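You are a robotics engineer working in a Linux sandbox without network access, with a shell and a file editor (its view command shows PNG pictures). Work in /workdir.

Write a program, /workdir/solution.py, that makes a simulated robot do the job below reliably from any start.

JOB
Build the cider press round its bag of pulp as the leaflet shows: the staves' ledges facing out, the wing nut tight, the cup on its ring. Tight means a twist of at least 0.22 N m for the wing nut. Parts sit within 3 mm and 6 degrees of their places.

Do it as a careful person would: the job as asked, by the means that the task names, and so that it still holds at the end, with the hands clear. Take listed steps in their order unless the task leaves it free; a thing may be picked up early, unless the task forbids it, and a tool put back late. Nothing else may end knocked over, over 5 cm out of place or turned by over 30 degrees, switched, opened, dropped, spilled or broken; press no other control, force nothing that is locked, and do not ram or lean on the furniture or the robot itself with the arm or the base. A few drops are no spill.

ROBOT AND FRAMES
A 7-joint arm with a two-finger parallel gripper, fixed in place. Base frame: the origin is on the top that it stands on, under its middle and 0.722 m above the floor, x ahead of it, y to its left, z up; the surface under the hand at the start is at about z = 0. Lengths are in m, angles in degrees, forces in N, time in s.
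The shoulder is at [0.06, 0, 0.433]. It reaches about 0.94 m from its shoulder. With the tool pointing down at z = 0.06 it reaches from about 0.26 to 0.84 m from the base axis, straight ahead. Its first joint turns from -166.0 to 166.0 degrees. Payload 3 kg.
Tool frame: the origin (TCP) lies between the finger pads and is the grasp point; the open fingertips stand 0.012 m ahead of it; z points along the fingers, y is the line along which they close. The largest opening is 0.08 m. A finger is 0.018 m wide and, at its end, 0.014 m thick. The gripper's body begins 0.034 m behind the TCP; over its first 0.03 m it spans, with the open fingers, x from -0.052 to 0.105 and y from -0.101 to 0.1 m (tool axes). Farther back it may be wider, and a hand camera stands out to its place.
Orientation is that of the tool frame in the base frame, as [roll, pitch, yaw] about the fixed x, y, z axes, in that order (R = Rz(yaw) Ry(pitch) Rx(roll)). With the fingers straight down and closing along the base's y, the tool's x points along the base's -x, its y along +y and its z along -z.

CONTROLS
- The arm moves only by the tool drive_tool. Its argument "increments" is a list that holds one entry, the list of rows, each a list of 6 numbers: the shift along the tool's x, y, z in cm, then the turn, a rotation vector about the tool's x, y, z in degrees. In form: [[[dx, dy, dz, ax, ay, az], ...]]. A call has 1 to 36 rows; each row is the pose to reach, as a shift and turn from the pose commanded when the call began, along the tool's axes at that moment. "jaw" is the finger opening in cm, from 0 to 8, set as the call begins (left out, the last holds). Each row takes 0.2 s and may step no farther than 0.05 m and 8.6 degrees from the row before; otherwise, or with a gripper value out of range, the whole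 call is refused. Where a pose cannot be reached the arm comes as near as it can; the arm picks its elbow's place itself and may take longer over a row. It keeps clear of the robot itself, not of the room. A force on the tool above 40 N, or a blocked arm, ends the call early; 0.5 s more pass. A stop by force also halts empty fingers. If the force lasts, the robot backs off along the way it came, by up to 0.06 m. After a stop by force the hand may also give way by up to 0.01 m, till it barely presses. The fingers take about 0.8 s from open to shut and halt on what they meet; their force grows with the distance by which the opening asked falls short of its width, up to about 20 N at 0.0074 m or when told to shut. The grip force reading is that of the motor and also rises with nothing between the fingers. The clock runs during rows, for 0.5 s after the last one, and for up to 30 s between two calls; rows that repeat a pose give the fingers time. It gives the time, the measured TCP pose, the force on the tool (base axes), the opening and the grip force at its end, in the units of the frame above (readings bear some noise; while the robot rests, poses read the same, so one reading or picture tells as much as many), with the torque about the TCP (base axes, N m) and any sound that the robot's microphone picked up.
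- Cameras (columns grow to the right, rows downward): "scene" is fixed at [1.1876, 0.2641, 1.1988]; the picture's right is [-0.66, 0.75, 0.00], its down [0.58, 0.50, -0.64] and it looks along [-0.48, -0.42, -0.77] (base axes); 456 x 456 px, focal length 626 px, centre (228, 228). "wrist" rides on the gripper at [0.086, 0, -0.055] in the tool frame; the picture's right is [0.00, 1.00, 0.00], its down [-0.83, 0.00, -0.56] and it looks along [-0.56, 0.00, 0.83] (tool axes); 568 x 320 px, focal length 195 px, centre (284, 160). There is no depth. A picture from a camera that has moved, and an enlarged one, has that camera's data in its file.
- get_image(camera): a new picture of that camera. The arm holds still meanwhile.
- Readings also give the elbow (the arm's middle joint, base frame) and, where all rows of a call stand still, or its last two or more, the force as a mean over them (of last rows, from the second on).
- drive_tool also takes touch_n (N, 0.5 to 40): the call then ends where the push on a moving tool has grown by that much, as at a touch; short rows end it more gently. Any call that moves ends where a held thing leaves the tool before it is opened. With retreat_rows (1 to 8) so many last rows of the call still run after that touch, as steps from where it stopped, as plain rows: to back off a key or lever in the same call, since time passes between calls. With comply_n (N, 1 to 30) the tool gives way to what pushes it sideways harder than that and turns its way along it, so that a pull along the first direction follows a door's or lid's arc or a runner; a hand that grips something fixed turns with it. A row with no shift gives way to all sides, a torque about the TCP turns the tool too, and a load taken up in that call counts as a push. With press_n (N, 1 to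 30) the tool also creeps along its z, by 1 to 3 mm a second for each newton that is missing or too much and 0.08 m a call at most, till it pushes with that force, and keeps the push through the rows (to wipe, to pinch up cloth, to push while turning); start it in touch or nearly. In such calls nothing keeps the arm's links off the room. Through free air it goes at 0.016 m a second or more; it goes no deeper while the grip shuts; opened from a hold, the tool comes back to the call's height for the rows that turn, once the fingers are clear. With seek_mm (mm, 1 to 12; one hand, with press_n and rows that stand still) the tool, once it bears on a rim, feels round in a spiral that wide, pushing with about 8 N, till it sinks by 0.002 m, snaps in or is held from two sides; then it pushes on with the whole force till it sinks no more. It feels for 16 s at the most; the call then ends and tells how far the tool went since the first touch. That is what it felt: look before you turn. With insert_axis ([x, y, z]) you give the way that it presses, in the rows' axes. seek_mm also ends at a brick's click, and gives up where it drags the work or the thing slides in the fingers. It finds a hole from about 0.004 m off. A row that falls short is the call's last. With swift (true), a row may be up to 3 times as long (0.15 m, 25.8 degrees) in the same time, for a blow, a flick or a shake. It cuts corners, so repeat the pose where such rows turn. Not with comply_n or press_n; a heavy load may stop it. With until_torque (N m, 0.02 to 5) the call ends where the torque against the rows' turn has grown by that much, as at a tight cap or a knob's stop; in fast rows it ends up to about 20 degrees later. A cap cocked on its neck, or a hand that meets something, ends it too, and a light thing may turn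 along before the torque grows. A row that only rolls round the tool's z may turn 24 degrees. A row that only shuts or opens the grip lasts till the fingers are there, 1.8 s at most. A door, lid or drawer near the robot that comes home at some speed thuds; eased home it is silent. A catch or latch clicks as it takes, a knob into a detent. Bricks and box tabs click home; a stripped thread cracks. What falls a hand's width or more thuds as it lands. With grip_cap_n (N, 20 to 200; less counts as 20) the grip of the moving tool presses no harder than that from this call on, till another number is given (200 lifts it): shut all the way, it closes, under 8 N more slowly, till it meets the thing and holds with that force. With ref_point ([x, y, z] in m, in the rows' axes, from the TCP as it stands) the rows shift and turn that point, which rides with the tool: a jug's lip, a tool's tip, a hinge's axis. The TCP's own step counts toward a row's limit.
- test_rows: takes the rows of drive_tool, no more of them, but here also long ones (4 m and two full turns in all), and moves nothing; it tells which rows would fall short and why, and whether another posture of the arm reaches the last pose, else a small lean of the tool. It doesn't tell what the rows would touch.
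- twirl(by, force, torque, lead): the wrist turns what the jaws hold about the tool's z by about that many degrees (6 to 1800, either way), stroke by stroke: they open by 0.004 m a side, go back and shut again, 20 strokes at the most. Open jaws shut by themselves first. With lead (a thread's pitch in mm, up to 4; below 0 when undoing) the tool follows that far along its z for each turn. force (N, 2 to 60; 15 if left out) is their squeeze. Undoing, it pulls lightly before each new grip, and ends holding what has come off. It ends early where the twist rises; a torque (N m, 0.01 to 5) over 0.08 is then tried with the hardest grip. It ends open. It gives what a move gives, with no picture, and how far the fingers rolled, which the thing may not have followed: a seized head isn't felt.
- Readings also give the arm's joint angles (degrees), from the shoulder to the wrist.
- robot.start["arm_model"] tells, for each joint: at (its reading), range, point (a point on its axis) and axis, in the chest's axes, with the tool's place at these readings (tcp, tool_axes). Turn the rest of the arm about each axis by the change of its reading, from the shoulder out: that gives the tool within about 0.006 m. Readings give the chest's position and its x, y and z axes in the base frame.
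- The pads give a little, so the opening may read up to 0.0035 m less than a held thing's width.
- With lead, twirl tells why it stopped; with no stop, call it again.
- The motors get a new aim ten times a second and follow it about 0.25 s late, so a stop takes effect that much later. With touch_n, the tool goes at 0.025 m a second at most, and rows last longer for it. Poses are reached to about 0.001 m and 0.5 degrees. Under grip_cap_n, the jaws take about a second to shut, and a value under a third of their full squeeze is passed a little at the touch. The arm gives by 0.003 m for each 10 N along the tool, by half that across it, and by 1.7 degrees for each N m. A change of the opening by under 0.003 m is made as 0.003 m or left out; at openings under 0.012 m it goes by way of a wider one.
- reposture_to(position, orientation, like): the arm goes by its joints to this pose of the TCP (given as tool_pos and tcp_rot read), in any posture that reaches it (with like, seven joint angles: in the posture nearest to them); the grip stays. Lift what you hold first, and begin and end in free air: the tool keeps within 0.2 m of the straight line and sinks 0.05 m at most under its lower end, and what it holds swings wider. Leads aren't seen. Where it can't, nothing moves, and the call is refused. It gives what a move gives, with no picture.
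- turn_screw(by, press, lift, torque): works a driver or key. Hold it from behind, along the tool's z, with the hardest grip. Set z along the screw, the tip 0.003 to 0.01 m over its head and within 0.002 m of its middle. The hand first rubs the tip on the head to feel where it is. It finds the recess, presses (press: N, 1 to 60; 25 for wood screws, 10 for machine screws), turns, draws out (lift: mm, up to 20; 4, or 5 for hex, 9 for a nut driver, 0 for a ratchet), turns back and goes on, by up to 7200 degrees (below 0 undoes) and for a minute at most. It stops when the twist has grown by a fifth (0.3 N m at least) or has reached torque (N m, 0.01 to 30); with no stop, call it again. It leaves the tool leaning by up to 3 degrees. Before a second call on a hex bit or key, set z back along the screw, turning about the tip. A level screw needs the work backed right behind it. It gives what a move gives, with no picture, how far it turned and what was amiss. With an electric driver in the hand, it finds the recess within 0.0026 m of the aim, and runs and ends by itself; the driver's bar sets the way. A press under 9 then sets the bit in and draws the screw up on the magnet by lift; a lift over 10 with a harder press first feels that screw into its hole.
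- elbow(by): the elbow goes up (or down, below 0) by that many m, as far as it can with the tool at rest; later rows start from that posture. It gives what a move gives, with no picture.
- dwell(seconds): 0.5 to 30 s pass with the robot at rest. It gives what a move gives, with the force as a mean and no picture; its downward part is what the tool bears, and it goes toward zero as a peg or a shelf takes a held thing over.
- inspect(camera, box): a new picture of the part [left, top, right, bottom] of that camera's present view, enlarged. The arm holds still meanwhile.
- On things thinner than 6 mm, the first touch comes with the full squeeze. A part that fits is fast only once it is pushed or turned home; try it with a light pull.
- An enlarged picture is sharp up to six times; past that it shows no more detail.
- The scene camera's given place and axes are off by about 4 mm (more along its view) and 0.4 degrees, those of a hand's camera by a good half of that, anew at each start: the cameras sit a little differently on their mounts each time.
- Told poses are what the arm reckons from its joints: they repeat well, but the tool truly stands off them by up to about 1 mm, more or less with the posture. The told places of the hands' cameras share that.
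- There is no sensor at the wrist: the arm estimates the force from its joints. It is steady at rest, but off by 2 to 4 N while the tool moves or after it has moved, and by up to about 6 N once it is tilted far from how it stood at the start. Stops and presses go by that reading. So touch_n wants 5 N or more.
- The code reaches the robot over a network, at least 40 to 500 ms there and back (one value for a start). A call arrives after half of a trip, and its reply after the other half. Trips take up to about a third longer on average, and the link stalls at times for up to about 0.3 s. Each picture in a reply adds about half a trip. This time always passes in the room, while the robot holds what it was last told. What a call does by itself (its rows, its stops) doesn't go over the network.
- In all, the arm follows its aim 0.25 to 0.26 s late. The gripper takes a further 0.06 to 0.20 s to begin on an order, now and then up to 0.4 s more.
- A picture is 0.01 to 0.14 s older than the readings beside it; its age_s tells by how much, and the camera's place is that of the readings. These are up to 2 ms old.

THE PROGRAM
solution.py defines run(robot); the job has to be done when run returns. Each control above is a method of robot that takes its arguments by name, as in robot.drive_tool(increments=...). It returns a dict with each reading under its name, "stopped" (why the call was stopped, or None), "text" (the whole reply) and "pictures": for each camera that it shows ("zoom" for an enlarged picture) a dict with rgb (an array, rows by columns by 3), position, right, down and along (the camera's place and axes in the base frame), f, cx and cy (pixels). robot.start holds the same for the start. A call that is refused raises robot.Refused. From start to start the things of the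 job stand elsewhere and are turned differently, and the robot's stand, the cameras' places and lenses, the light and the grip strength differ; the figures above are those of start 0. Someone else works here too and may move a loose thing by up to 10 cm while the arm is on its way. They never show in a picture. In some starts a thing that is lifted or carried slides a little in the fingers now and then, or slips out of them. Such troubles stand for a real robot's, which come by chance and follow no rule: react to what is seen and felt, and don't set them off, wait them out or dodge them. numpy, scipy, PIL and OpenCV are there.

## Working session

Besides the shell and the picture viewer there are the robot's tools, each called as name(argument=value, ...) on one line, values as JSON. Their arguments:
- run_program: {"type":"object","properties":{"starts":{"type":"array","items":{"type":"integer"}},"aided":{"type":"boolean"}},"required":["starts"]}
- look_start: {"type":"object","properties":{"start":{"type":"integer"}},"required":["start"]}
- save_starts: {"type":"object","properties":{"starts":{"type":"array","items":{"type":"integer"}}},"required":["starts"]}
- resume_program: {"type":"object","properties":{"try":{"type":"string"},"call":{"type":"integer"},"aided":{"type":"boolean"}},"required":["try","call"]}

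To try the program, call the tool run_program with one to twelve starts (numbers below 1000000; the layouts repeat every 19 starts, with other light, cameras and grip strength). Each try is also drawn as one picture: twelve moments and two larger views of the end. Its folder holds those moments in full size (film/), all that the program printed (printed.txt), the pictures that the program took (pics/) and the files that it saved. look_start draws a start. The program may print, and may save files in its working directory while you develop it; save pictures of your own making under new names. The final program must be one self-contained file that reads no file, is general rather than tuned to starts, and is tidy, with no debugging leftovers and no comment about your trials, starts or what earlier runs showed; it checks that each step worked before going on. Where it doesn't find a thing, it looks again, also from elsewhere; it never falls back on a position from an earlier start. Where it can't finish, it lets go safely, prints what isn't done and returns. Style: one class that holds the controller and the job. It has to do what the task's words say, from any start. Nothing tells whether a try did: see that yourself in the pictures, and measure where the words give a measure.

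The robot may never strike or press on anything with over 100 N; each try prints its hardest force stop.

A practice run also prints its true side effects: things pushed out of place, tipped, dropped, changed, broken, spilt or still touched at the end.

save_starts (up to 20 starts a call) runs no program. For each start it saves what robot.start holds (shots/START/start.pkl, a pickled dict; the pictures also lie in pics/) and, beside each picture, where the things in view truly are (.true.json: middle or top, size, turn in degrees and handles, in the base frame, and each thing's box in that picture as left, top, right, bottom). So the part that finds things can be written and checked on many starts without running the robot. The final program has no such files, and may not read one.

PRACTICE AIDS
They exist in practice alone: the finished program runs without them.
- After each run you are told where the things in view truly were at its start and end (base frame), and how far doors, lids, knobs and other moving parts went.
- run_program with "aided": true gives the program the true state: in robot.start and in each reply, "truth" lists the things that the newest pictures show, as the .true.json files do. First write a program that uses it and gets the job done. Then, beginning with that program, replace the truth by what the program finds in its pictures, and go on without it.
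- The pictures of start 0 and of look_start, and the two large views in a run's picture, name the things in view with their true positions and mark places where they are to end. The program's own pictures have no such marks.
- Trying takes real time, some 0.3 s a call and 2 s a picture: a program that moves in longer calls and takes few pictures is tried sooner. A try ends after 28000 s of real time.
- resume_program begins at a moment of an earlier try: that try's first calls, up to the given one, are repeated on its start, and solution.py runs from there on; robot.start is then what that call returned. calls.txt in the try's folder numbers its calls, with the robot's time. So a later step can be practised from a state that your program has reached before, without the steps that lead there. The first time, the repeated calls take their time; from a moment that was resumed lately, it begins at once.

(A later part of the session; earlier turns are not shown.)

```bash
cd /workdir; export OMP_NUM_THREADS=1 OPENBLAS_NUM_THREADS=1; grep -n "^== \|Setback" runs/021_start40/log.txt | cut -c1-130; echo; grep -n "^== \|Setback\|Stopped" runs/019_start21/log.txt | cut -c1-130 | head -16; cat dev/t_map.py | head -30; ls dev
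```

```text
16:== 57 stave seat [331.5 771.8   9. ][  0.    0.  -40.9] grip [ 1.5  0.  90. ][180.  40.   0.] [ 57.  84.  19.  38.  26.  55. -9
47:== 102 stave seat [267.9 781.9   9. ][  0.    0.  -88.6] grip [ 7.  0. 90.][180.  10.   0.] [ 73.  71.   3.  56.   0.  43. -18.
83:== 158 stave seat [200.9 775.9   9. ][  0.    0.  -90.6] grip [ 7.  0. 90.][180.   0.   0.] [ 82.  73.  -6.  50.   6.  57. -12.
133:== 216 stave seat [137.  699.4   9. ][  0.    0.  133.2] grip [ 8.5  0.  72. ][180.  10.   0.] [  60.   71.   39.   71.  -52. 
176:== 266 stave seat [202.2 648.1   9. ][   0.    0. -163.] grip [10.  0. 72.][180.  10.   0.] [ 86.  50.  -7. 101.  -8.  25.  72
188:Setback: no free way for the arm.
197:== 311 stave seat [ 34.  627.5   0. ][   0.     0.  -149.5] grip [ 8.5  0.  78. ][180.   0.   0.] [ 96.  47.  -2. 106.   4.  2
207:Setback: the stave slipped out of the fingers.
217:== 357 stave seat [390.4 528.9   9. ][  0.    0.  133.8] grip [ 7.  0. 90.][180.   0.   0.] [ 68.  45. -10. 107.  14.  30.  96
249:== 399 stave stage [375.6 473.1   9. ][ 0.   0.  -1.3] grip [-2.4  0.  97. ][-180.    0.  -90.] [ 54.  37.   2. 120.  -3.  23.
261:Setback: the stave slipped out of the fingers.
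271:== 436 stave seat [375.  473.2   9. ][0. 0. 1.] grip [ 7.  0. 97.][180.   0.   0.] [  57.   37.   -1.  119.    1.   23. -126.]
301:== 477 stave seat [391.5 425.9   9. ][ 0.   0.  48.5] grip [ 8.5  0.  72. ][180.  10.   0.] [  55.   41.   -3.  116.    5.   3
315:Setback: the stave slipped out of the fingers.
328:== 528 stave stage [354.  430.5  15.5][-37.8 -90.    0. ] grip [ 9.5  0.  25. ][ -0.  60. 180.] [  28.   51.   24.  120.   36.
348:== 561 stave seat [501.1 505.8  15.5][ 22. -90.   0.] grip [11.5  0.  72. ][180.  50.   0.] [  50.   53.    2.  106. -125.   2

18:== 57 stave seat [329.9 772.3   9. ][  0.    0.  -40.8] grip [ 1.5  0.  90. ][180.  40.   0.] [ 57.  84.  19.  38.  26.  54. -9
88:== 123 stave seat [267.7 782.1   9. ][  0.    0.  -87.9] grip [ 7.  0. 90.][180.  10.   0.] [ 72.  72.   5.  56.  -2.  43. -18.
129:== 176 stave seat [199.3 775.7   9. ][  0.   0. -91.] grip [ 7.  0. 90.][180.   0.   0.] [ 83.  73.  -7.  50.   8.  57. -12.] 
168:== 227 stave seat [134.3 699.6   9. ][  0.    0.  132.4] grip [ 8.5  0.  72. ][180.  10.   0.] [  62.   70.   36.   71.  -49. 
202:== 266 stave seat [200.4 648.6   9. ][   0.     0.  -162.6] grip [10.  0. 72.][180.  10.   0.] [ 86.  50.  -7. 101.  -9.  25. 
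240:== 314 stave seat [388.8 529.3   9. ][  0.    0.  133.9] grip [10.  0. 72.][180.  10.   0.] [ 88.  53. -28. 102.  23.  35.  96
282:== 363 stave stage [374.2 474.5   9. ][ 0.   0.  -0.1] grip [-2.4  0.  97. ][-180.    0.  -90.] [ 60.  37.  -3. 120.   4.  23.
305:== 402 stave seat [ 32.5 609.1   0. ][  0.    0.  178.9] grip [11.5  0.  72. ][180.  10.   0.] [101.  47.  -6. 108. -11.  28. 
357:== 462 stave seat [390.1 425.7   9. ][ 0.   0.  49.1] grip [10.  0. 72.][180.  10.   0.] [  55.   41.   -3.  116.    4.   34. 
392:== 501 hoop seat [347.4 647.4   9. ][ 0.   0.  89.5] grip [-83.   0.  17.][180.  10. 180.] [ 60.  55.   4. 105.   8.  11. -36.
431:== 549 half plate stage [193.1 235.2   9. ][   0.     0.  -102.4] grip [26.  20.  34.5][-180.  -40.  -90.] [ 26.  35.  14. 152
450:== 590 half plate seat [390.2 556.8   9. ][  0.    0.  -89.9] grip [ 26. -20.  33.][-180.   20.  -90.] [ 93.  58. -28. 110.  1
477:== 635 half plate seat [195.2 111.    9. ][  0.    0.  -90.4] grip [26.  20.  34.5][180.  20.  90.] [  14.   45.   -2.  143. -
514:== 684 block seat [353.2 354.8   9. ][   0.    0. -102.] grip [-34.   0.  21.][180. -30.   0.] [ 57.  49.  -2. 110. -12.  50. 
541:== 720 block seat [390.5 156.1   9. ][   0.     0.  -110.2] grip [34.  0. 21.][180.  30.   0.] [ -63.   69.   39.  139. -141. 
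576:== 758 disc seat [293.3 -92.3   9. ][ 0.   0.  88.9] grip [ 0.   0.  13.5][180.   0. -40.] [ -4.  41.  -5. 144. 147.   6. -24.
import sys; sys.path.insert(0,'/workdir/dev')
from devlib import *
G=load(*ALL); globals().update(G)
def draw(F,title,S=600,x0=-.25,y0=-.8,W=1.2,H=1.6):
    im=np.full((int(W*S),int(H*S),3),255,np.uint8)
    def px(p): return np.c_[(H+y0-p[:,1])*S,(W+x0-p[:,0])*S]
    for t in [make_thing('pedestal',np.eye(4))]+F[::-1]:
        P=carry(t.pose,t.shape.skin)
        if t.name=='mat':
            cv2.polylines(im,[px(carry(t.pose,np.array([[-.469,-.259,0],[.469,-.259,0],[.469,.259,0],[-.469,.259,0]]))).astype(np.int32)],True,(0,160,0),1)
        if t.name=='pedestal': P=P[P[:,2]<.11]
        col={'mat':(120,200,120),'stand':(60,60,200),'stave':(0,160,220),'block':(0,0,120),'disc':(0,0,0),'cup':(255,100,0),'pedestal':(170,170,170),'half plate':(200,0,200)}.get(t.name,(90,90,90))
        q=px(P).astype(int); q=q[(q>=0).all(1)&(q[:,0]<im.shape[1])&(q[:,1]<im.shape[0])]; im[q[:,1],q[:,0]]=col
    cv2.circle(im,tuple(px(np.array([[.06,0]]))[0].astype(int).tolist()),int(.26*S),(200,200,200))
    cv2.putText(im,title,(5,25),0,.9,(0,0,0),2); return im
if __name__=='__main__':
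    ims=[draw([make_thing(*x) for x in pickle.load(open('data/found%d.pk'%int(s),'rb'))],s,S=420) for s in sys.argv[1:]]
    grid(ims,3,'pics/map.png')
__pycache__
base.py
build.py
cal_test.py
dbg.py
devlib.py
droplib.py
droptest.py
ed.py
inject.py
p1_geom.py
p2_arm.py
p3_vision.py
p4_shapes.py
p4b_grips.py
p5_find.py
p6_control.py
p7_plan.py
p8_job.py
resume.py
resume.txt
show_found.py
t_anchor.py
t_case.py
t_cases.py
t_cup.py
t_drag.py
t_dropview.py
t_eps.py
t_fallen.py
t_find.py
t_fv.py
t_hold.py
t_last4.py
t_leaf.py
t_lost.py
t_map.py
t_mat.py
t_oddplan.py
t_plan.py
t_ref.py
t_seats.py
t_views.py
t_why.py
t_why2.py
x_drag.py
x_nut.py
x_socket.py
```

```bash
cd /workdir; export OMP_NUM_THREADS=1 OPENBLAS_NUM_THREADS=1; cat dev/t_why2.py | head -40; cat dev/t_oddplan.py | head -30; grep -A8 "def log_state" dev/dbg.py; sed -n 207,216p runs/021_start40/log.txt | cut -c1-170
```

```text
import sys; sys.path.insert(0,'/workdir/dev')
from devlib import *
from collections import Counter
G=load(*ALL); globals().update(G)
np.set_printoptions(suppress=True,precision=2,linewidth=150,legacy='1.25')
def tilt(T): return angle(T[:3,2],-Z)
def setup(s,idx):
    st=pickle.load(open(f'shots/{s}/start.pkl','rb')); c=CiderPress(Record(start=st))
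    F=[make_thing(*x) for x in pickle.load(open('data/found%d.pk'%s,'rb'))]
    c.things+=F; c.mat=F[-1]; c.stand=F[0]; loose=F[1:-1]
    for k,seat in enumerate(LEAFLET):
        cand=sorted([t for t in loose if t.name==seat.name],key=lambda t:np.linalg.norm((t.pose-c.stand.pose)[:2,3]))
        th=cand[0]
        if k==idx: break
        th.pose=c.stand.pose@seat.pose; loose=[t for t in loose if t is not th]
    return c,th,seat
if __name__=='__main__':
  for a in sys.argv[1:]:
    c,th,seat=setup(*map(int,a.split(',')))
    cl=c.clutter(th); C=Counter(); L=[]
    for g in grips_for(th.name):
        tool=th.pose@g.pose
        if tool[2,2]>-.45 or not clears_part(th.name,g): continue
        J=c.postures(tool)
        pts=cl.data[cl.query_ball_point(tool[:3,3]-.07*tool[:3,2],.25)]
        r=c.hand_room(tool,min(.08,g.width+.007),pts,70)
        ar=c.arm_room(J[:,0],cl) if len(J) else [-1]
        C[(len(J)>0,r>.0025,max(ar)>.01)]+=1
        if len(J): L.append((min(r*4,max(ar)),r,max(ar),tilt(tool),g.pose[2,3],J[np.argmax(ar),0],c.air((tool@shift(z=-.06))[None],cl)[0]))
    print(a,th.name,th.pose[:3,3],'ik,hand,arm:',dict(C))
    for l in sorted(L,key=lambda l:-l[0])[:4]: print('   hand %.1f arm %.1f tilt %.0f z %.1f'%(l[1]*1e3,l[2]*1e3,l[3],l[4]*1e3),l[5].round(),'air %.0f'%(l[6]*1e3))
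from droplib import *
import os
find_lost.__globals__['log']=lambda *a:None
st=pickle.load(open('runs/019_start21/state01.pk','rb'))['start']
s0=pickle.load(open('shots/0/start.pkl','rb'))
for f in sorted(glob.glob('/tmp/lost_*.pk'))[int(sys.argv[1])::int(sys.argv[2])]:
    a=f[10:-3].replace('_','/'); d,V,K,t=getdrop('runs/020_start%s/drop%s.pk'%tuple(a.split('/')))
    job=CiderPress(Record(start=s0)); job.things=K; job.mat,job.stand=K[1],K[2]
    part=make_thing(d['name'],pickle.load(open(f,'rb'))); job.things.append(part); t0=time.time()
    seat=next(s for s in LEAFLET if s.name==part.name)
    try:
        m=job.plan([part],seat)
        r=('DRAG' if m.presses else 'PUSH')+' n%d'%len(m.tools) if not m.goal else ('seat' if m.goal.seat else 'stage%d'%m.depth)+' cost %.1f'%m.cost
    except Impasse as e: r='NONE'
    print(a,part.name,'up %.0f z %.0f'%(angle(part.pose[:3,2],Z),1000*middle_of(part)[2]),r,job.caution,'%.0fs'%(time.time()-t0),flush=True)
def log_state(job):
    _k[0]+=1
    log('## state',_k[0],'time',job.reply['time'],'cpu %.0f'%time.process_time())
    pickle.dump(dict(mount=job.mount,footing=job.footing,things=[(t.name,t.pose,[i for i,s in enumerate(LEAFLET) if s is t.seat]) for t in job.things],time=job.reply['time'],
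        held=[i for i,t in enumerate(job.things) if t is job.held],hold=job.hold,grip=job.grip,start=dict(arm_model=job.robot.start['arm_model'],pictures=job.robot.start['pictures'])),open('state%02d.pk'%_k[0],'wb'))
def log_swing(job,joints):
    d=np.abs(job.joints-joints).max()
    if d>3: log('   swing off',d,job.joints.round(),joints.round(),job.stopped)
def log_views(tag,views,things,others):
Setback: the stave slipped out of the fingers.
stave [0.57] [[0.23, False], [0.2, False], [0.51, False], [0.44, False], [0.18, False], [0.25, False], [0.24, False]]
  search stave 4 [['[ 36.6 628.9  10.8][ 87.4 -73.3 132.7]', 0.78], ['[102.2 576.5  22.3][-90.5   1.9  90. ]', 0.36], ['[ 83.  565.3  18.9][ 89.9   2.5 -89.9]', 0.36]]
   [view 60]
   [view 61]
   [view 62]
   [view 63]
    likeness [0.9, 0.5, 0.78, 0.77]
  confirm stave [ 35.8 629.1  11. ][ 88.1 -72.5 132.1] moved [0.0009, 0.83] support 0.9 140.53
   [view 64]
```

```bash
cd /workdir; export OMP_NUM_THREADS=1 OPENBLAS_NUM_THREADS=1; cat > dev/t_state.py <<'E'
"""helpers: job from a state pickle; why a part can't be picked"""
import sys; sys.path.insert(0,'/workdir/dev')
from devlib import *
from collections import Counter
G=load(*ALL); globals().update(G)
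np.set_printoptions(suppress=True,precision=2,linewidth=150,legacy='1.25')
def getjob(run,n):
    d=pickle.load(open(glob.glob('/workdir/runs/%s*'%run)[0]+'/state%02d.pk'%n,'rb'))
    job=CiderPress(Record(start=pickle.load(open('/workdir/shots/0/start.pkl','rb'))))
    job.things=[make_thing(n,p) for n,p,s in d['things']]
    for t,(n,p,s) in zip(job.things,d['things']): t.seat=LEAFLET[s[0]] if s else None
    job.mat,job.stand=job.things[1],next(t for t in job.things if t.name=='stand'); return job
def why(c,th):
    cl=c.clutter(th); C=Counter(); L=[]
    for g in grips_for(th.name):
        tool=th.pose@g.pose
        if tool[2,2]>-.45 or not clears_part(th.name,g): continue
        J=c.postures(tool); r=c.hand_room(tool,min(.08,g.width+.007),cl,70)
        ok=c.served(th.name,site(th.pose),g,cl) is not None
        C[(len(J)>0,r>.0025*c.caution,ok)]+=1; L.append((r,angle(tool[:3,2],-Z),g.width,g.pose[:3,3]*1000,len(J),ok))
    print(th.name,show(th.pose),'ik,hand,served:',dict(C))
    for l in sorted(L,key=lambda l:-l[0])[:4]: print('   hand %.1f tilt %.0f w %.0f'%(l[0]*1e3,l[1],l[2]*1e3),*l[3:])
if __name__=='__main__':
    job=getjob(sys.argv[1],int(sys.argv[2])); seat=LEAFLET[int(sys.argv[3])]
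    for th in job.candidates(seat.name,None):
        for job.caution in (1,.3): why(job,th)
E
python3 dev/t_state.py 021_start40 7 7
```

```text
stave [ 35.8 629.1  11. ][ 88.1 -72.5 132.1] ik,hand,served: {(True, False, False): 240, (False, False, False): 165}
   hand -12.5 tilt 18 w 32 [ 9.5  0.  70. ] 15 False
   hand -12.5 tilt 18 w 32 [ 9.5  0.  70. ] 15 False
   hand -14.1 tilt 18 w 32 [ 9.5  0.  50. ] 15 False
   hand -14.1 tilt 18 w 32 [ 9.5  0.  50. ] 15 False
stave [ 35.8 629.1  11. ][ 88.1 -72.5 132.1] ik,hand,served: {(True, False, False): 240, (False, False, False): 165}
   hand -12.5 tilt 18 w 32 [ 9.5  0.  70. ] 15 False
   hand -12.5 tilt 18 w 32 [ 9.5  0.  70. ] 15 False
   hand -14.1 tilt 18 w 32 [ 9.5  0.  50. ] 15 False
   hand -14.1 tilt 18 w 32 [ 9.5  0.  50. ] 15 False
```

```bash
cd /workdir; cat dev/resume.py; cat dev/ed.py; W=170 tools/tail.sh 021_start45 "INJECT wing" 6;  W=170 tools/tail.sh 021_start39 "INJECT wing" 6; W=200 tools/tail.sh 021_start41 "INJECT" 6
```

```text
def _load(job):
    d=pickle.load(open(open('/workdir/dev/resume.txt').read().strip(),'rb'))
    job.mount=d['mount']; job.things=[]
    for name,at,seat in d['things']:
        t=make_thing(name,at); t.seat=LEAFLET[seat[0]] if seat else None; job.things.append(t)
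    job.mat=next(t for t in job.things if t.name=='mat'); job.stand=next(t for t in job.things if t.name=='stand'); job.footing=d.get('footing',job.stand.pose)
    if d['held']: job.held=job.things[d['held'][0]]; job.hold=job.known_hold=d['hold']; job.grip=d['grip']
CiderPress.take_stock=_load
_init=CiderPress.__init__
def _init2(job,robot):
    robot.start.update(pickle.load(open(open('/workdir/dev/resume.txt').read().strip(),'rb'))['start']); _init(job,robot)
CiderPress.__init__=_init2
def sub(f,a,b,n=1):
    f='/workdir/dev/%s.py'%f
    s=open(f).read(); assert a in s,(f,a); open(f,'w').write(s.replace(a,b) if n==0 else s.replace(a,b,n))
def cut(f,a,b,new):
    f='/workdir/dev/%s.py'%f
    s=open(f).read(); i=s.index(a); j=s.index(b,i) if b else len(s); open(f,'w').write(s[:i]+new+s[j:])
INJECT wing nut [ 334.7 -338.6 272.2][ -1. -1.9 -147.8]
Setback: the wing nut slipped out of the fingers.
 search wing nut 4 [['[ 240.1 -225.1 24. ][-90. 0. 92.8]', 0.84]]
== 2072 wing nut PUSH [ 240.1 -225.1 24. ][-90. 0. 92.8] to [ 266.1 -224.7 44.2][180. 0. 2.8] 0 [ -77. 37. 4. 146. -137. 3. -120.] 1.0
 feel None short [ 0.34 -0.74 0.29] force [ 1.5 0.9 -0.1]
 dragged None [ 0.5 0.8 -0.2]
INJECT wing nut [453.3 -5.6 166.1][ 2.5 -0.9 -110.6]
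Setback: the wing nut slipped out of the fingers.
 search wing nut 4 [['[358.8 7.3 24. ][ 90. 0. 115.3]', 0.75]]
== 1681 wing nut PUSH [358.8 7.3 24. ][ 90. 0. 115.3] to [335.4 -4. 44.3][-180. 0. -154.7] 0 [ 2. 41. 14. 134. 124. -11. -138.] 1.0
 feel None short [ 0.67 -1.05 0.59] force [ 0.7 -2.4 -2.2]
 dragged None [ 1. -2.3 -0.2]
INJECT disc [ 454.8 -208.5 294.5][-29.4 16.3 116.8]
Setback: the disc slipped out of the fingers.
 search disc 4 []
 search disc 4 [['[ 366.4 -363.3 186.6][ 0. -67.4 -40.3]', 0.39], ['[ 447.2 -206.9 289.8][ 0. -29.7 25.9]', 0.36], ['[ 348.1 -419.4 159.8][ -0. -88.5 -30. ]', 0.3]]
 close look disc 4 [['[ 447.2 -206.9 289.8][ 0. -29.7 25.9]', 0.36], ['[ 348.1 -419.4 159.8][ -0. -88.5 -30. ]', 0.3]]
 close look disc 4 [['[ 348.1 -419.4 159.8][ -0. -88.5 -30. ]', 0.3]]
```

```bash
cd /workdir; cp -r dev /tmp/dev_bak_ctx9; python3 - <<'E'
import sys; sys.path.insert(0,'/workdir/dev')
from ed import *
# search: guard, support
sub('p5_find','''volume[..., 2]).ravel().astype(float) ** 3
''','''volume[..., 2]).ravel().astype(float) ** 3 + 1e-12
''')
cut('p5_find','''    def fits_in(thing):''','''    fits = [examine(make_thing(name, at)''','''    def borne(thing, slack=0.008):
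        depth = sinking(thing, mat)
        return depth < slack and (depth > -slack or clearance(thing.shape, thing.pose, clutter) < slack)

    def fits_in(thing):
        return borne(thing, 0.005) and not any(overlap(thing, other) for other in known)

    clutter = make_clutter(known)
''')
sub('p5_find','fallen = filter(fits_in, (make_thing(name, at) for at in propose','fallen = filter(borne, (make_thing(name, at) for at in propose')
sub('p5_find','    return [righted(t) for t in best_apart(fits, 3, POSSIBLE)]','    return [righted(t) for t in best_apart(filter(borne, fits), 3, POSSIBLE)]')
sub('p5_find','    if name != "stand" and not best_apart(fits, 1, CERTAIN):','    if views and name != "stand" and not best_apart(fits, 1, CERTAIN):')
# grips
sub('p4b_grips','''                 *pinches(shift(-2.4)''','''                 *pinches(np.eye(4), 31.8, side, (-13, -11.5, 11.5, 13), [48], ALL_ROUND),
                 *pinches(shift(-2.4)''')
sub('p4b_grips','''                 *pinches(shift(26), 71, [(-7, 7, 11, 28)], [0], (27, 30), FROM_ABOVE)]''','''                 *pinches(shift(26), 71, [(-7, 7, 11, 28)], [0], (27, 30), FROM_ABOVE),
                 *pinches(shift(26), 71, [(-7, 7, 11, 28)], (-11, -8, 8, 11), (21.5, 24), (-90, -80, -70, 70, 80, 90)),
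                 *pinches(shift(29.1) @ turn(Z, 90), 44.2, [(-3, 3, 0, 11)], [0], (-4, -1), range(120, 241, 10))]''')
sub('p4b_grips','''        grips = round_pinches(52, 36, (26, 32, 38), range(0, 180, 20), FROM_ABOVE)
''','''        grips = [*round_pinches(52, 36, (26, 32, 38), range(0, 180, 20), FROM_ABOVE),
                 *pinches(np.eye(4), 50.5, [(-0.5, 0.5, 0, 33)], [0], (10, 20), range(80, 281, 10))]
''')
sub('p4b_grips','''*round_pinches(30, 26, (16, 20), (-25, 25))]''','''*round_pinches(30, 26, (16, 20), (-25, 25)),
                 *pinches(turn(Z, 90), 30, [(-0.5, 0.5, 0, 10)], (-6, 0, 6), (-2, 0.5), range(70, 291, 10))]''')
# tip instead of push
cut('p7_plan','    def plan_push(','    def cramp(','''    def plan_tip(self, thing, clutter):
        """A move that sets an overturned part down at such a lean that it falls toward upright when let go."""
        shape, start, spot = thing.shape, site(thing.pose), self.free_spot(thing, clutter)
        leans = () if thing.name == "stave" else range(10, int(angle(thing.pose[:3, 2], Z)) - 20, 10)
        for lean, axis in product(leans, (Y, -Y, X, -X)):
            rests = [resting(shape, turn(axis, lean + more)) for more in (-8, 0, 8)]
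            if np.diff([carry(rest, shape.core.mean(0))[2] for rest in rests]).min() > 0:
                sites = [site(pose(spot) @ turn(Z, yaw) @ rests[1]) for yaw in range(0, 360, 30)]
                move = self.best_move(thing.name, start, sites, clutter)
                if move:
                    move.thing, move.depth = thing, 1
                    return move
        return None

''')
sub('p7_plan','self.plan_push(thing, thing.pose, clutter) or','self.plan_tip(thing, clutter) or')
sub('p7_plan',' or self.plan_push(thing, end, clutter):',':')
sub('p7_plan','Record(goal=None, presses=True, tools=','Record(goal=None, tools=')
cut('p8_job','    def shove(self, move):','    def release(','''    def drag(self, move):
        """Drags a part over the ground with the fingertips pressed on its top."""
        thing = move.thing
        start = self.approach(thing, move.tools[0], move.opening, move.joints[0])
        thing.lost = True
        if self.feel(shift(z=-0.005) @ start, 0.002) > 0.012 or not self.stopped:
            raise Mishap(f"the fingers did not come down on a {thing.name} as they should")
        tools = [self.aim @ inverse(move.tools[0]) @ tool for tool in move.tools]
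        self.move(*tools[1:], stride=0.004, swing=3, press_n=10)
        log("  dragged", self.stopped, self.force)
        self.above, thing.pose = self.aim @ shift(z=-0.08), self.aim @ inverse(tools[0]) @ thing.pose
        self.move(shift(z=0.006) @ self.aim, self.above, stride=0.015)
        self.confirm(thing)

''')
sub('p8_job','self.shove(move)','self.drag(move)')
E
grep -n "presses" dev/dbg.py dev/t_oddplan.py; grep -n -B1 -A3 "core" dev/p1_geom.py | head -30
```

```text
dev/dbg.py:41:    if not m.goal: log('== %.0f'%job.reply['time'],seat.name,'DRAG' if m.presses else 'PUSH',show(m.thing.pose),'to',show(m.tools[-1]),m.opening,m.joints[1].round(),job.caution)
dev/t_oddplan.py:13:        r=('DRAG' if m.presses else 'PUSH')+' n%d'%len(m.tools) if not m.goal else ('seat' if m.goal.seat else 'stage%d'%m.depth)+' cost %.1f'%m.cost
109-    """
110:    planes, first, edges, rims, faces, corners, core = [], [], [], [], [], [], []
111-    for index, solid in enumerate([*solids, *unseen]):
112-        solid = np.asarray(solid) * MM
113-        hull = ConvexHull(solid)
--
116-        corners.extend(solid[hull.vertices])
117:        core.extend(np.concatenate(np.linspace(solid.mean(0) + 0 * solid, solid, 5)[:4]))
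118-        for i, (face, beside) in enumerate(zip(hull.simplices, hull.neighbors)):
119-            for k, j in enumerate(beside):
120-                n1, n2 = hull.equations[[i, j], :3]
--
132-    shape = Record(planes=np.array(planes), first=np.array(first), corners=np.array(corners),
133:                   core=thinned(np.array(core), 4 * MM))
134-    edges = np.array(edges).reshape(-1, 4, 3)
135-    for out, other in ((2, 3), (3, 2)):
136-        out, other = edges[:, out], edges[:, other]
```

```bash
cd /workdir; export OMP_NUM_THREADS=1 OPENBLAS_NUM_THREADS=1; python3 - <<'E'
import sys; sys.path.insert(0,'/workdir/dev')
from ed import *
sub('dbg',"'DRAG' if m.presses else 'PUSH'","'DRAG'")
sub('t_oddplan',"('DRAG' if m.presses else 'PUSH')+","'DRAG'+")
sub('t_oddplan',"'stage%d'%m.depth)","'stage%d lean %.0f'%(m.depth,angle(m.goal.pose[:3,2],Z)))")
sub('p7_plan','''                    yield Record(goal=None, tools=tools[:k + 1], opening=opening, end=motions[k] @ at, joints=joints)
''','''                    end = self.settled(name, motions[k] @ at, clutter)
                    yield Record(goal=None, tools=tools[:k + 1], opening=opening, end=end, joints=joints)
''')
sub('p7_plan','''    def drags(self''','''    def settled(self, name, at, clutter):
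        """The pose, or the level one that a leaning part takes there if nothing props it up any more."""
        shape, middle = SHAPES[name], carry(at, SHAPES[name].centre)
        rest = pose(middle * (X + Y) + ground(self.mat, middle) * Z) @ resting(shape, squared(at))
        propped = gap(at, rest)[1] < 2 or on_brink(make_thing(name, rest), self.mat) or clearance(shape, rest, clutter) < 0
        return at if propped else rest

    def drags(self''')
E
ls /tmp/lost_*.pk | wc -l; python3 dev/t_state.py 021_start40 7 7 | head -3; python3 dev/t_case.py 021_start42 stave .733 .426 .041 .765 .377 71 72 73 | grep found; (timeout 550 python3 dev/t_oddplan.py 0 2 > /tmp/o0.txt 2>&1 &  timeout 550 python3 dev/t_oddplan.py 1 2 > /tmp/o1.txt 2>&1; wait); sort /tmp/o0.txt /tmp/o1.txt
```

```text
21
stave [ 35.8 629.1  11. ][ 88.1 -72.5 132.1] ik,hand,served: {(True, False, False): 270, (False, False, False): 178, (True, True, True): 4}
   hand 12.4 tilt 18 w 32 [13.  0. 48.] 15 True
   hand 12.4 tilt 18 w 32 [13.  0. 48.] 15 True
31/03 wing nut up 0 z 22 DRAG n4 1.0 3s
32/01 half plate up 140 z 22 DRAG n3 1.0 4s
32/03 cup up 169 z 52 DRAG n2 1.0 7s
32/05 hoop up 10 z 25 seat cost 7.3 1.0 1s
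33/07 stave up 107 z 16 stage2 lean 90 cost 11.8 1.0 3s
33/13 block up 1 z 29 DRAG n3 1.0 4s
34/01 half plate up 127 z 26 DRAG n2 1.0 3s
34/02 half plate up 124 z 18 DRAG n3 1.0 3s
34/03 wing nut up 90 z 24 DRAG n2 0.6 3s
34/07 stave up 112 z 31 stage1 lean 0 cost 10.8 1.0 2s
35/04 block up 1 z 164 seat cost 5.9 1.0 2s
35/06 stave up 108 z 26 DRAG n6 1.0 2s
35/07 stave up 108 z 26 DRAG n6 1.0 2s
36/03 wing nut up 89 z 27 DRAG n3 1.0 4s
36/06 hoop up 42 z 61 seat cost 7.1 1.0 1s
36/08 stave up 111 z 28 DRAG n3 1.0 2s
37/01 half plate up 180 z 23 DRAG n2 1.0 6s
37/03 cup up 90 z 36 stage2 lean 90 cost 10.8 1.0 14s
37/10 stave up 89 z 32 DRAG n5 1.0 4s
38/03 cup up 90 z 36 seat cost 6.5 1.0 12s
38/07 stave up 89 z 33 stage1 lean 0 cost 8.5 1.0 2s
```

```bash
cd /workdir; export OMP_NUM_THREADS=1 OPENBLAS_NUM_THREADS=1; cat > /tmp/w.py <<'E'
import sys; sys.path.insert(0,'/workdir/dev')
from t_state import *
job=getjob('021_start43',8); job.things=[t for t in job.things if t.seat or t.name in('mat','stand','pedestal')]
print({n:(SHAPES[n].core.mean(0)*1000).round(1) for n in ('half plate','wing nut','cup')})
cl=job.clutter(); 
for name,att in (('half plate',turn(Y,138.5)),('half plate',turn(Y,-125.2)),('half plate',turn(Y,180)),('half plate',turn(Y,-90)),('wing nut',turn(X,90)),('wing nut',turn(X,180)),('cup',turn(Y,180))):
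  for yaw in (0,100,200):
    th=make_thing(name,np.eye(4)); th.pose=pose(job.free_spot(th,cl))@turn(Z,yaw)@resting(th.shape,att); job.things.append(th)
    job.caution=1
    if yaw==0: why(job,th)
    t0=time.time(); m=job.plan_tip(th,cl); print('    ->',m and (show(m.goal.pose),show(m.grip.pose),round(m.cost,1)),'%.0fs'%(time.time()-t0)); job.things.pop()
E
python3 /tmp/w.py 2>&1 | cut -c1-170
```

```text
{'half plate': array([32.2, -0.2,  8.3]), 'wing nut': array([ 0.1,  0. , 15. ]), 'cup': array([ 0.5,  0. , 19.4])}
half plate [623.4 -51.5  42.8][180.   41.5 180. ] ik,hand,served: {(True, False, False): 49, (False, False, False): 8, (True, True, False): 1}
   hand 4.9 tilt 49 w 71 [15.   0.  21.5] 7 False
   hand -3.8 tilt 49 w 71 [15.  0. 24.] 7 False
   hand -4.7 tilt 49 w 71 [18.   0.  21.5] 7 False
   hand -8.3 tilt 58 w 71 [15.  0. 24.] 0 False
    -> None 0s
    -> ('[646.8 -63.4  39.2][  0.  50. 150.]', '[15.   0.  21.5][ 0. 90.  0.]', 5.7) 0s
    -> ('[546.8 -62.7  39.2][  0.  50. 150.]', '[15.   0.  21.5][ 0. 90.  0.]', 6.2) 0s
half plate [649.4 -51.6   0.7][180.  -54.8 180. ] ik,hand,served: {(True, False, False): 11, (True, True, True): 3, (False, False, False): 27, (False, True, False): 1}
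   hand 19.0 tilt 35 w 71 [37.   0.  21.5] 46 True
   hand 11.0 tilt 35 w 71 [37.  0. 24.] 44 True
   hand 9.1 tilt 45 w 71 [37.  0. 24.] 0 False
   hand 2.9 tilt 35 w 71 [34.   0.  21.5] 46 True
    -> ('[574.6 -51.3  -5.3][  0. -50.   0.]', '[37.   0.  21.5][180.  90.   0.]', 5.2) 0s
    -> ('[470.9 -41.6  -4.5][  0. -40. -30.]', '[37.  0. 24.][180.  80.   0.]', 5.2) 0s
    -> ('[568.5 -51.3  -4.5][  0. -40.   0.]', '[37.  0. 24.][180.  80.   0.]', 5.1) 0s
half plate [535.5 -50.7  28. ][180.   0. 180.] ik,hand,served: {(True, True, True): 35, (True, False, False): 9}
   hand 20.0 tilt 30 w 44 [29.1  0.  -1. ] 35 True
   hand 20.0 tilt 30 w 44 [29.1  0.  -1. ] 40 True
   hand 20.0 tilt 20 w 44 [29.1  0.  -1. ] 31 True
   hand 20.0 tilt 20 w 44 [29.1  0.  -1. ] 31 True
    -> None 1s
    -> None 1s
    -> None 1s
half plate [560.4 -51.   -6.9][  0. -90.   0.] ik,hand,served: {(True, False, False): 6, (False, False, False): 4, (False, True, False): 4, (True, True, True): 16}
   hand 20.0 tilt 0 w 71 [34.   0.  21.5] 27 True
   hand 20.0 tilt 0 w 71 [34.   0.  21.5] 17 True
   hand 20.0 tilt 30 w 71 [26.  0. 27.] 48 True
   hand 20.0 tilt 10 w 71 [34.  0. 24.] 54 True
    -> ('[498.8 -50.9  -1.2][  0. -10.   0.]', '[26.  0. 27.][-180.  -60. -180.]', 5.3) 0s
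    -> ('[578.8 -51.5  -1.2][  0. -10.   0.]', '[26.  0. 30.][180.  50.   0.]', 5.9) 0s
    -> ('[518.8 -51.   -1.2][  0. -10.   0.]', '[26.  0. 27.][-180.  -60. -180.]', 4.5) 0s
wing nut [606.4 -38.5  15. ][90.  0.  0.] ik,hand,served: {(True, True, True): 8, (True, False, False): 4}
   hand 20.0 tilt 0 w 30 [0.  6.  0.5] 15 True
   hand 20.0 tilt 0 w 30 [0.  6.  0.5] 21 True
   hand 18.4 tilt 0 w 30 [0.  0.  0.5] 15 True
   hand 18.4 tilt 0 w 30 [0.  0.  0.5] 21 True
    -> None 0s
    -> None 0s
    -> None 0s
wing nut [546.4 -51.   26. ][180.   0.   0.] ik,hand,served: {(True, True, True): 17, (True, False, False): 1}
   hand 20.0 tilt 0 w 30 [-0. -6. -2.] 15 True
   hand 20.0 tilt 0 w 30 [-0. -6. -2.] 23 True
   hand 20.0 tilt 0 w 30 [ 0.  0. -2.] 15 True
   hand 20.0 tilt 0 w 30 [ 0.  0. -2.] 19 True
    -> ('[577.5 -44.8  19.3][-100.    0.  120.]', '[-0. -6. -2.][  0. -30. -90.]', 11.7) 1s
    -> ('[577.5 -44.8  19.3][100.   0. -60.]', '[ 0.  6. -2.][  0. -30.  90.]', 11.5) 1s
    -> ('[557.5 -57.4  19.3][ 100.    0. -120.]', '[ 0.  6. -2.][  0. -30.  90.]', 11.7) 1s
cup [526.4 -50.9  36.6][180.   0. 180.] ik,hand,served: {(True, True, True): 31, (False, True, False): 3, (False, False, False): 3, (True, False, False): 11}
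   hand 20.0 tilt 40 w 50 [ 0.  0. 10.] 21 True
   hand 20.0 tilt 40 w 50 [ 0.  0. 10.] 0 False
   hand 20.0 tilt 30 w 50 [ 0.  0. 10.] 23 True
   hand 20.0 tilt 30 w 50 [ 0.  0. 10.] 47 True
    -> ('[615.7 -67.5  32.7][180.  80. -60.]', '[ 0.  0. 10.][ -0. -30. 180.]', 3.8) 1s
    -> ('[544.9 -50.9  32.7][180.  80.  -0.]', '[ 0.  0. 10.][ -0. -30. 180.]', 4.0) 1s
    -> ('[582.4 -42.   32.7][180.  80.  30.]', '[ 0.  0. 10.][ -0. -30. 180.]', 4.2) 1s
```

```bash
cd /workdir; export OMP_NUM_THREADS=1 OPENBLAS_NUM_THREADS=1; python3 - <<'E'
import sys; sys.path.insert(0,'/workdir/dev')
from ed import *
sub('p7_plan','range(10, int(angle(thing.pose[:3, 2], Z)) - 20, 10)','range(10, int(angle(thing.pose[:3, 2], Z)) - 20, 5)')
sub('p7_plan','for more in (-8, 0, 8)]','for more in (-5, 0, 7)]')
sub('p7_plan','carry(rest, shape.core.mean(0))','carry(rest, shape.skin.mean(0))')
sub('p7_plan','sites = [site(pose(spot) @ turn(Z, yaw) @ rests[1])','sites = [site(pose(spot + 0.004 * Z) @ turn(Z, yaw) @ rests[1])')
sub('p4b_grips','(-11, -8, 8, 11), (21.5, 24), (-90, -80, -70, 70, 80, 90))','(-13, -11, 8, 11), (21.5, 24), (-90, -80, 70, 80, 90))')
sub('p4b_grips','(-6, 0, 6), (-2, 0.5), range(70, 291, 10))','(-7, 0, 7), (-2, 0.5), range(70, 291, 10))')
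E
sed -i 's/core.mean/skin.mean/; s/if yaw==0: why(job,th)/if yaw==0: print(name,show(att))/' /tmp/w.py; python3 /tmp/w.py 2>&1 | cut -c1-170
```

```text
{'half plate': array([25. , -0.2, 10.5]), 'wing nut': array([ 0. ,  0. , 14.7]), 'cup': array([-0.1, -0.1, 20. ])}
half plate [0. 0. 0.][180.   41.5 180. ]
    -> None 0s
    -> ('[647.6 -39.4  40.2][   0.   45. -150.]', '[13.   0.  21.5][ 0. 90.  0.]', 6.1) 0s
    -> ('[547.6 -63.1  40.2][  0.  45. 150.]', '[13.   0.  21.5][ 0. 90.  0.]', 6.4) 0s
half plate [0. 0. 0.][180.  -54.8 180. ]
    -> ('[573.5 -43.9  -0.9][  0. -45. -30.]', '[37.   0.  21.5][180.  90.   0.]', 6.3) 0s
    -> ('[465.8 -50.6   0. ][  0. -35.   0.]', '[37.  0. 24.][180.  80.   0.]', 6.1) 0s
    -> ('[568.5 -41.    0. ][  0. -35. -30.]', '[37.  0. 24.][180.  80.   0.]', 6.1) 0s
half plate [0. 0. 0.][180.   0. 180.]
    -> ('[570.1 -31.1  51.7][  70.    0. -120.]', '[29.1  0.  -1. ][  0.  60. -90.]', 10.9) 1s
    -> ('[570.1 -31.1  51.7][  70.    0. -120.]', '[29.1  0.  -1. ][  0.  60. -90.]', 11.9) 1s
    -> ('[570.1 -31.1  51.7][  70.    0. -120.]', '[29.1  0.  -1. ][  0.  60. -90.]', 10.8) 1s
half plate [0. 0. 0.][  0. -90.   0.]
    -> ('[498.8 -50.9   2.8][  0. -10.   0.]', '[26.  0. 27.][-180.  -60. -180.]', 5.2) 0s
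    -> ('[578.8 -51.5   2.8][  0. -10.   0.]', '[26.  0. 27.][180.  50.   0.]', 5.2) 0s
    -> ('[518.8 -51.    2.8][  0. -10.   0.]', '[26.  0. 27.][-180.  -60. -180.]', 4.5) 1s
wing nut [0. 0. 0.][90.  0.  0.]
    -> ('[630.6 -58.9  13.6][  40.    0. -150.]', '[0.  7.  0.5][ 90. -90.   0.]', 13.0) 1s
    -> ('[573.7 -47.   13.6][ 40.   0. -60.]', '[0.  7.  0.5][ 90. -90.   0.]', 13.0) 0s
    -> ('[553.7 -55.2  13.6][  40.    0. -120.]', '[0.  7.  0.5][ 90. -90.   0.]', 13.0) 0s
wing nut [0. 0. 0.][180.   0.   0.]
    -> ('[572.5 -61.8  27. ][ 110.    0. -150.]', '[ 0.  7. -2.][  0. -10.  90.]', 12.4) 0s
    -> ('[572.5 -61.8  27. ][ 110.    0. -150.]', '[ 0.  7. -2.][  0. -10.  90.]', 12.4) 0s
    -> ('[552.5 -61.6  27. ][ 110.    0. -150.]', '[ 0.  7. -2.][  0. -10.  90.]', 12.4) 0s
cup [0. 0. 0.][180.   0. 180.]
    -> ('[615.6 -35.6  30.8][120.  90.   0.]', '[ 0.  0. 10.][ -0. -30. 180.]', 4.7) 1s
    -> ('[542.3 -41.7  30.8][150.  90.   0.]', '[ 0.  0. 10.][ -0. -30. 180.]', 4.9) 1s
    -> ('[575.6 -67.   30.8][-120.   90.    0.]', '[ 0.  0. 10.][ -0. -30. 180.]', 5.2) 1s
```

```bash
cd /workdir; python3 - <<'E'
import sys; sys.path.insert(0,'/workdir/dev')
from ed import *
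sub('resume',"open('/workdir/dev/resume.txt').read().strip()","open('/workdir/dev/resume.txt').readline().strip()",0)
sub('resume',"CiderPress.take_stock=_load","    exec(''.join(open('/workdir/dev/resume.txt').readlines()[1:]),globals(),dict(job=job))\nCiderPress.take_stock=_load\ndef _at(job,name,near,p,e):\n    t=min((t for t in job.loose() if t.name==name),key=lambda t:np.linalg.norm(t.pose[:2,3]-np.array(near)*MM)); t.pose=pose(np.array(p)*MM,Rotation.from_euler('xyz',e,degrees=True).as_matrix())\ndef _only(job,*ks):\n    job.build=None\n    for k in ks: job.fill(LEAFLET[k])\n    raise Impasse('test over')")
E
for s in 46 45 39 48; do n=$(grep -n "INJECT [hw][ai]" runs/021_start$s/log.txt | tail -1 | cut -d: -f1); head -$n runs/021_start$s/log.txt | grep "## state\|^== " | tail -2 | cut -c1-100; tail -n +$n runs/021_start$s/log.txt | grep "^== " | head -1 | cut -c1-90; done; head -3 runs/021_start46/calls.txt | cut -c1-150; awk '$0 ~ / 101[0-7]\./' runs/021_start46/calls.txt | cut -c1-80
```

```text
## state 10 time 947.6 cpu 116
== 948 half plate stage [121.6 264.5   7.6][-8.4  1.  88.6] grip [26.  0. 27.][180.   0.   0.] [105.
== 1016 half plate PUSH [ 12.5 546.5  43. ][-179.6   41.3   55.6] to [ 40.2 589.1  43.7][1
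## state 14 time 2026.9 cpu 700
== 2027 wing nut stage [ 241.1 -325.6    9. ][   0.     0.  -147.3] grip [ 0.  0. 16.][180.  10. -25
== 2072 wing nut PUSH [ 240.1 -225.1   24. ][-90.    0.   92.8] to [ 266.1 -224.7   44.2][
## state 14 time 1626.1 cpu 196
== 1626 wing nut stage [395.3 -24.5   9. ][   0.     0.  -106.3] grip [ 0.  0. 20.][180. -30. 155.] 
== 1681 wing nut PUSH [358.8   7.3  24. ][ 90.    0.  115.3] to [335.4  -4.   44.3][-180. 
## state 10 time 767.5 cpu 74
== 768 half plate stage [212.7 168.8   9. ][  0.    0.  -89.4] grip [26.  0. 28.][180.  10.  90.] [ 
== 806 half plate DRAG [141.2  78.5  37. ][180.    0.   37.9] to [284.8 143.3  54.8][-163.
1 0.8 s drive_tool
2 3.4 s reposture_to
3 5.3 s reposture_to
642 1013.1 s reposture_to
643 1013.4 s inspect
644 1016.5 s reposture_to
645 1016.7 s inspect
```

```bash
cd /workdir; cat > dev/tiptest.py <<'E'


def _build(job):
    job.take_stock(); rng=np.random.default_rng(int(job.focal*100))
    names=['half plate']*3+['wing nut']*3+['stave']*5+['cup']
    for name in rng.permutation(names):
        seat=next(s for s in LEAFLET if s.name==name); C=job.candidates(name,None); part=C[rng.integers(len(C))]
        if part.lost: continue
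        for phase in ('drop','fetch'):
            move=None; job.shunned=[]; t0=job.reply['time']; res='GAVE UP'; kinds=[]
            for n in range(8):
                try:
                    job.recover()
                    if not job.held:
                        up=angle(part.pose[:3,2],Z)
                        if n==0: first=(round(up),round(1000*middle_of(part)[2]))
                        if phase=='fetch' and name!='stave' and up<20: res='ok'; break
                        move=job.plan([part],seat,move); log_move(job,move,seat); kinds.append('T' if move.goal else 'D')
                        job.take(move) if move.goal else job.drag(move)
                    if job.held and phase=='drop':
                        cl=job.clutter()
                        for k in range(300):
                            spot=job.free_spot(part,cl)
                            if name=='stave':
                                spot=[carry(job.mat.pose,np.array([rng.uniform(-.4,.4),.259,0])),carry(job.mat.pose,np.array([rng.uniform(.17,.4),rng.uniform(.12,.24),0])),carry(job.stand.pose,.1*heading(rng.uniform(0,360)))][rng.integers(3)]+rng.normal(0,.015,3)*(X+Y)
                            tool=pose(spot+rng.uniform(.13,.22)*Z)@turn(heading(rng.uniform(0,360)),rng.uniform(0,10) if name=='stave' else rng.uniform(50,85))@turn(Z,rng.uniform(0,360))@turn(X,180)
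                            if job.air(tool[None],cl)[0]<.03 or not .3<np.linalg.norm(spot[:2])<.75 or name!='stave' and (tool@job.hold)[2,2]>.6-.002*(150-k): continue
                            J=job.reach(cl,tool)
                            if J is not None and job.route(job.joints,J[0],cl): job.travel(J[0]); break
                        log('INJECT',name,show(job.tool@job.hold)); res='ok'
                        try: job.jaws(job.width+.012); job.robot.dwell(seconds=1); job.jaws(0)
                        except Mishap: pass
                        break
                    if job.held:
                        job.deliver(None if move.goal.seat else move.goal,seat)
                        if name=='stave': res='ok'; break
                except Mishap as m:
                    print('Setback:',m); log('Setback:',m); kinds.append('m')
                    if move and move.goal and not job.held and not move.thing.lost: job.shunned.append(move.thing.pose@move.grip.pose)
                except Impasse as m:
                    res='IMPASSE '+str(m); log_state(job); break
            if phase=='fetch' or res!='ok': log('RESULT',phase,name,first,''.join(kinds),res,'%.0f s'%(job.reply['time']-t0))
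            if res!='ok':
                log_truth(job,name.split()[-1]); job.let_go()
                for t in job.things: t.lost=False
                if part.pose is NOWHERE: job.things.remove(part)
                break
CiderPress.build=_build
E
grep -n -A12 "def log_truth" dev/dbg.py | cut -c1-200; grep -n "print" dev/dbg.py | head -4; python3 dev/build.py tiptest; python3 -c "import ast;ast.parse(open('solution.py').read())"; rm -rf runs/021_start4[1-7]/pics runs/021_start39/pics
```

```text
43:def log_truth(job,tag=''):
44-    if 'truth' not in job.robot.start: return
45-    T=job.robot.get_image(camera='scene')['truth']+job.robot.get_image(camera='wrist')['truth']
46-    log('  truth',tag,sorted({(t['name'][-7:],*np.round(1000*np.array(t['centre'])).astype(int).tolist(),t.get('yaw')) for t in T if not tag or tag in t['name']},key=str))
3:np.set_printoptions(suppress=True, linewidth=200, legacy='1.25')
11:def print(*a,**k):
12:    if _live and 'file' not in k: builtins.print(*a,file=_out,flush=True)
13:    builtins.print(*a,**k)
2162 lines
```

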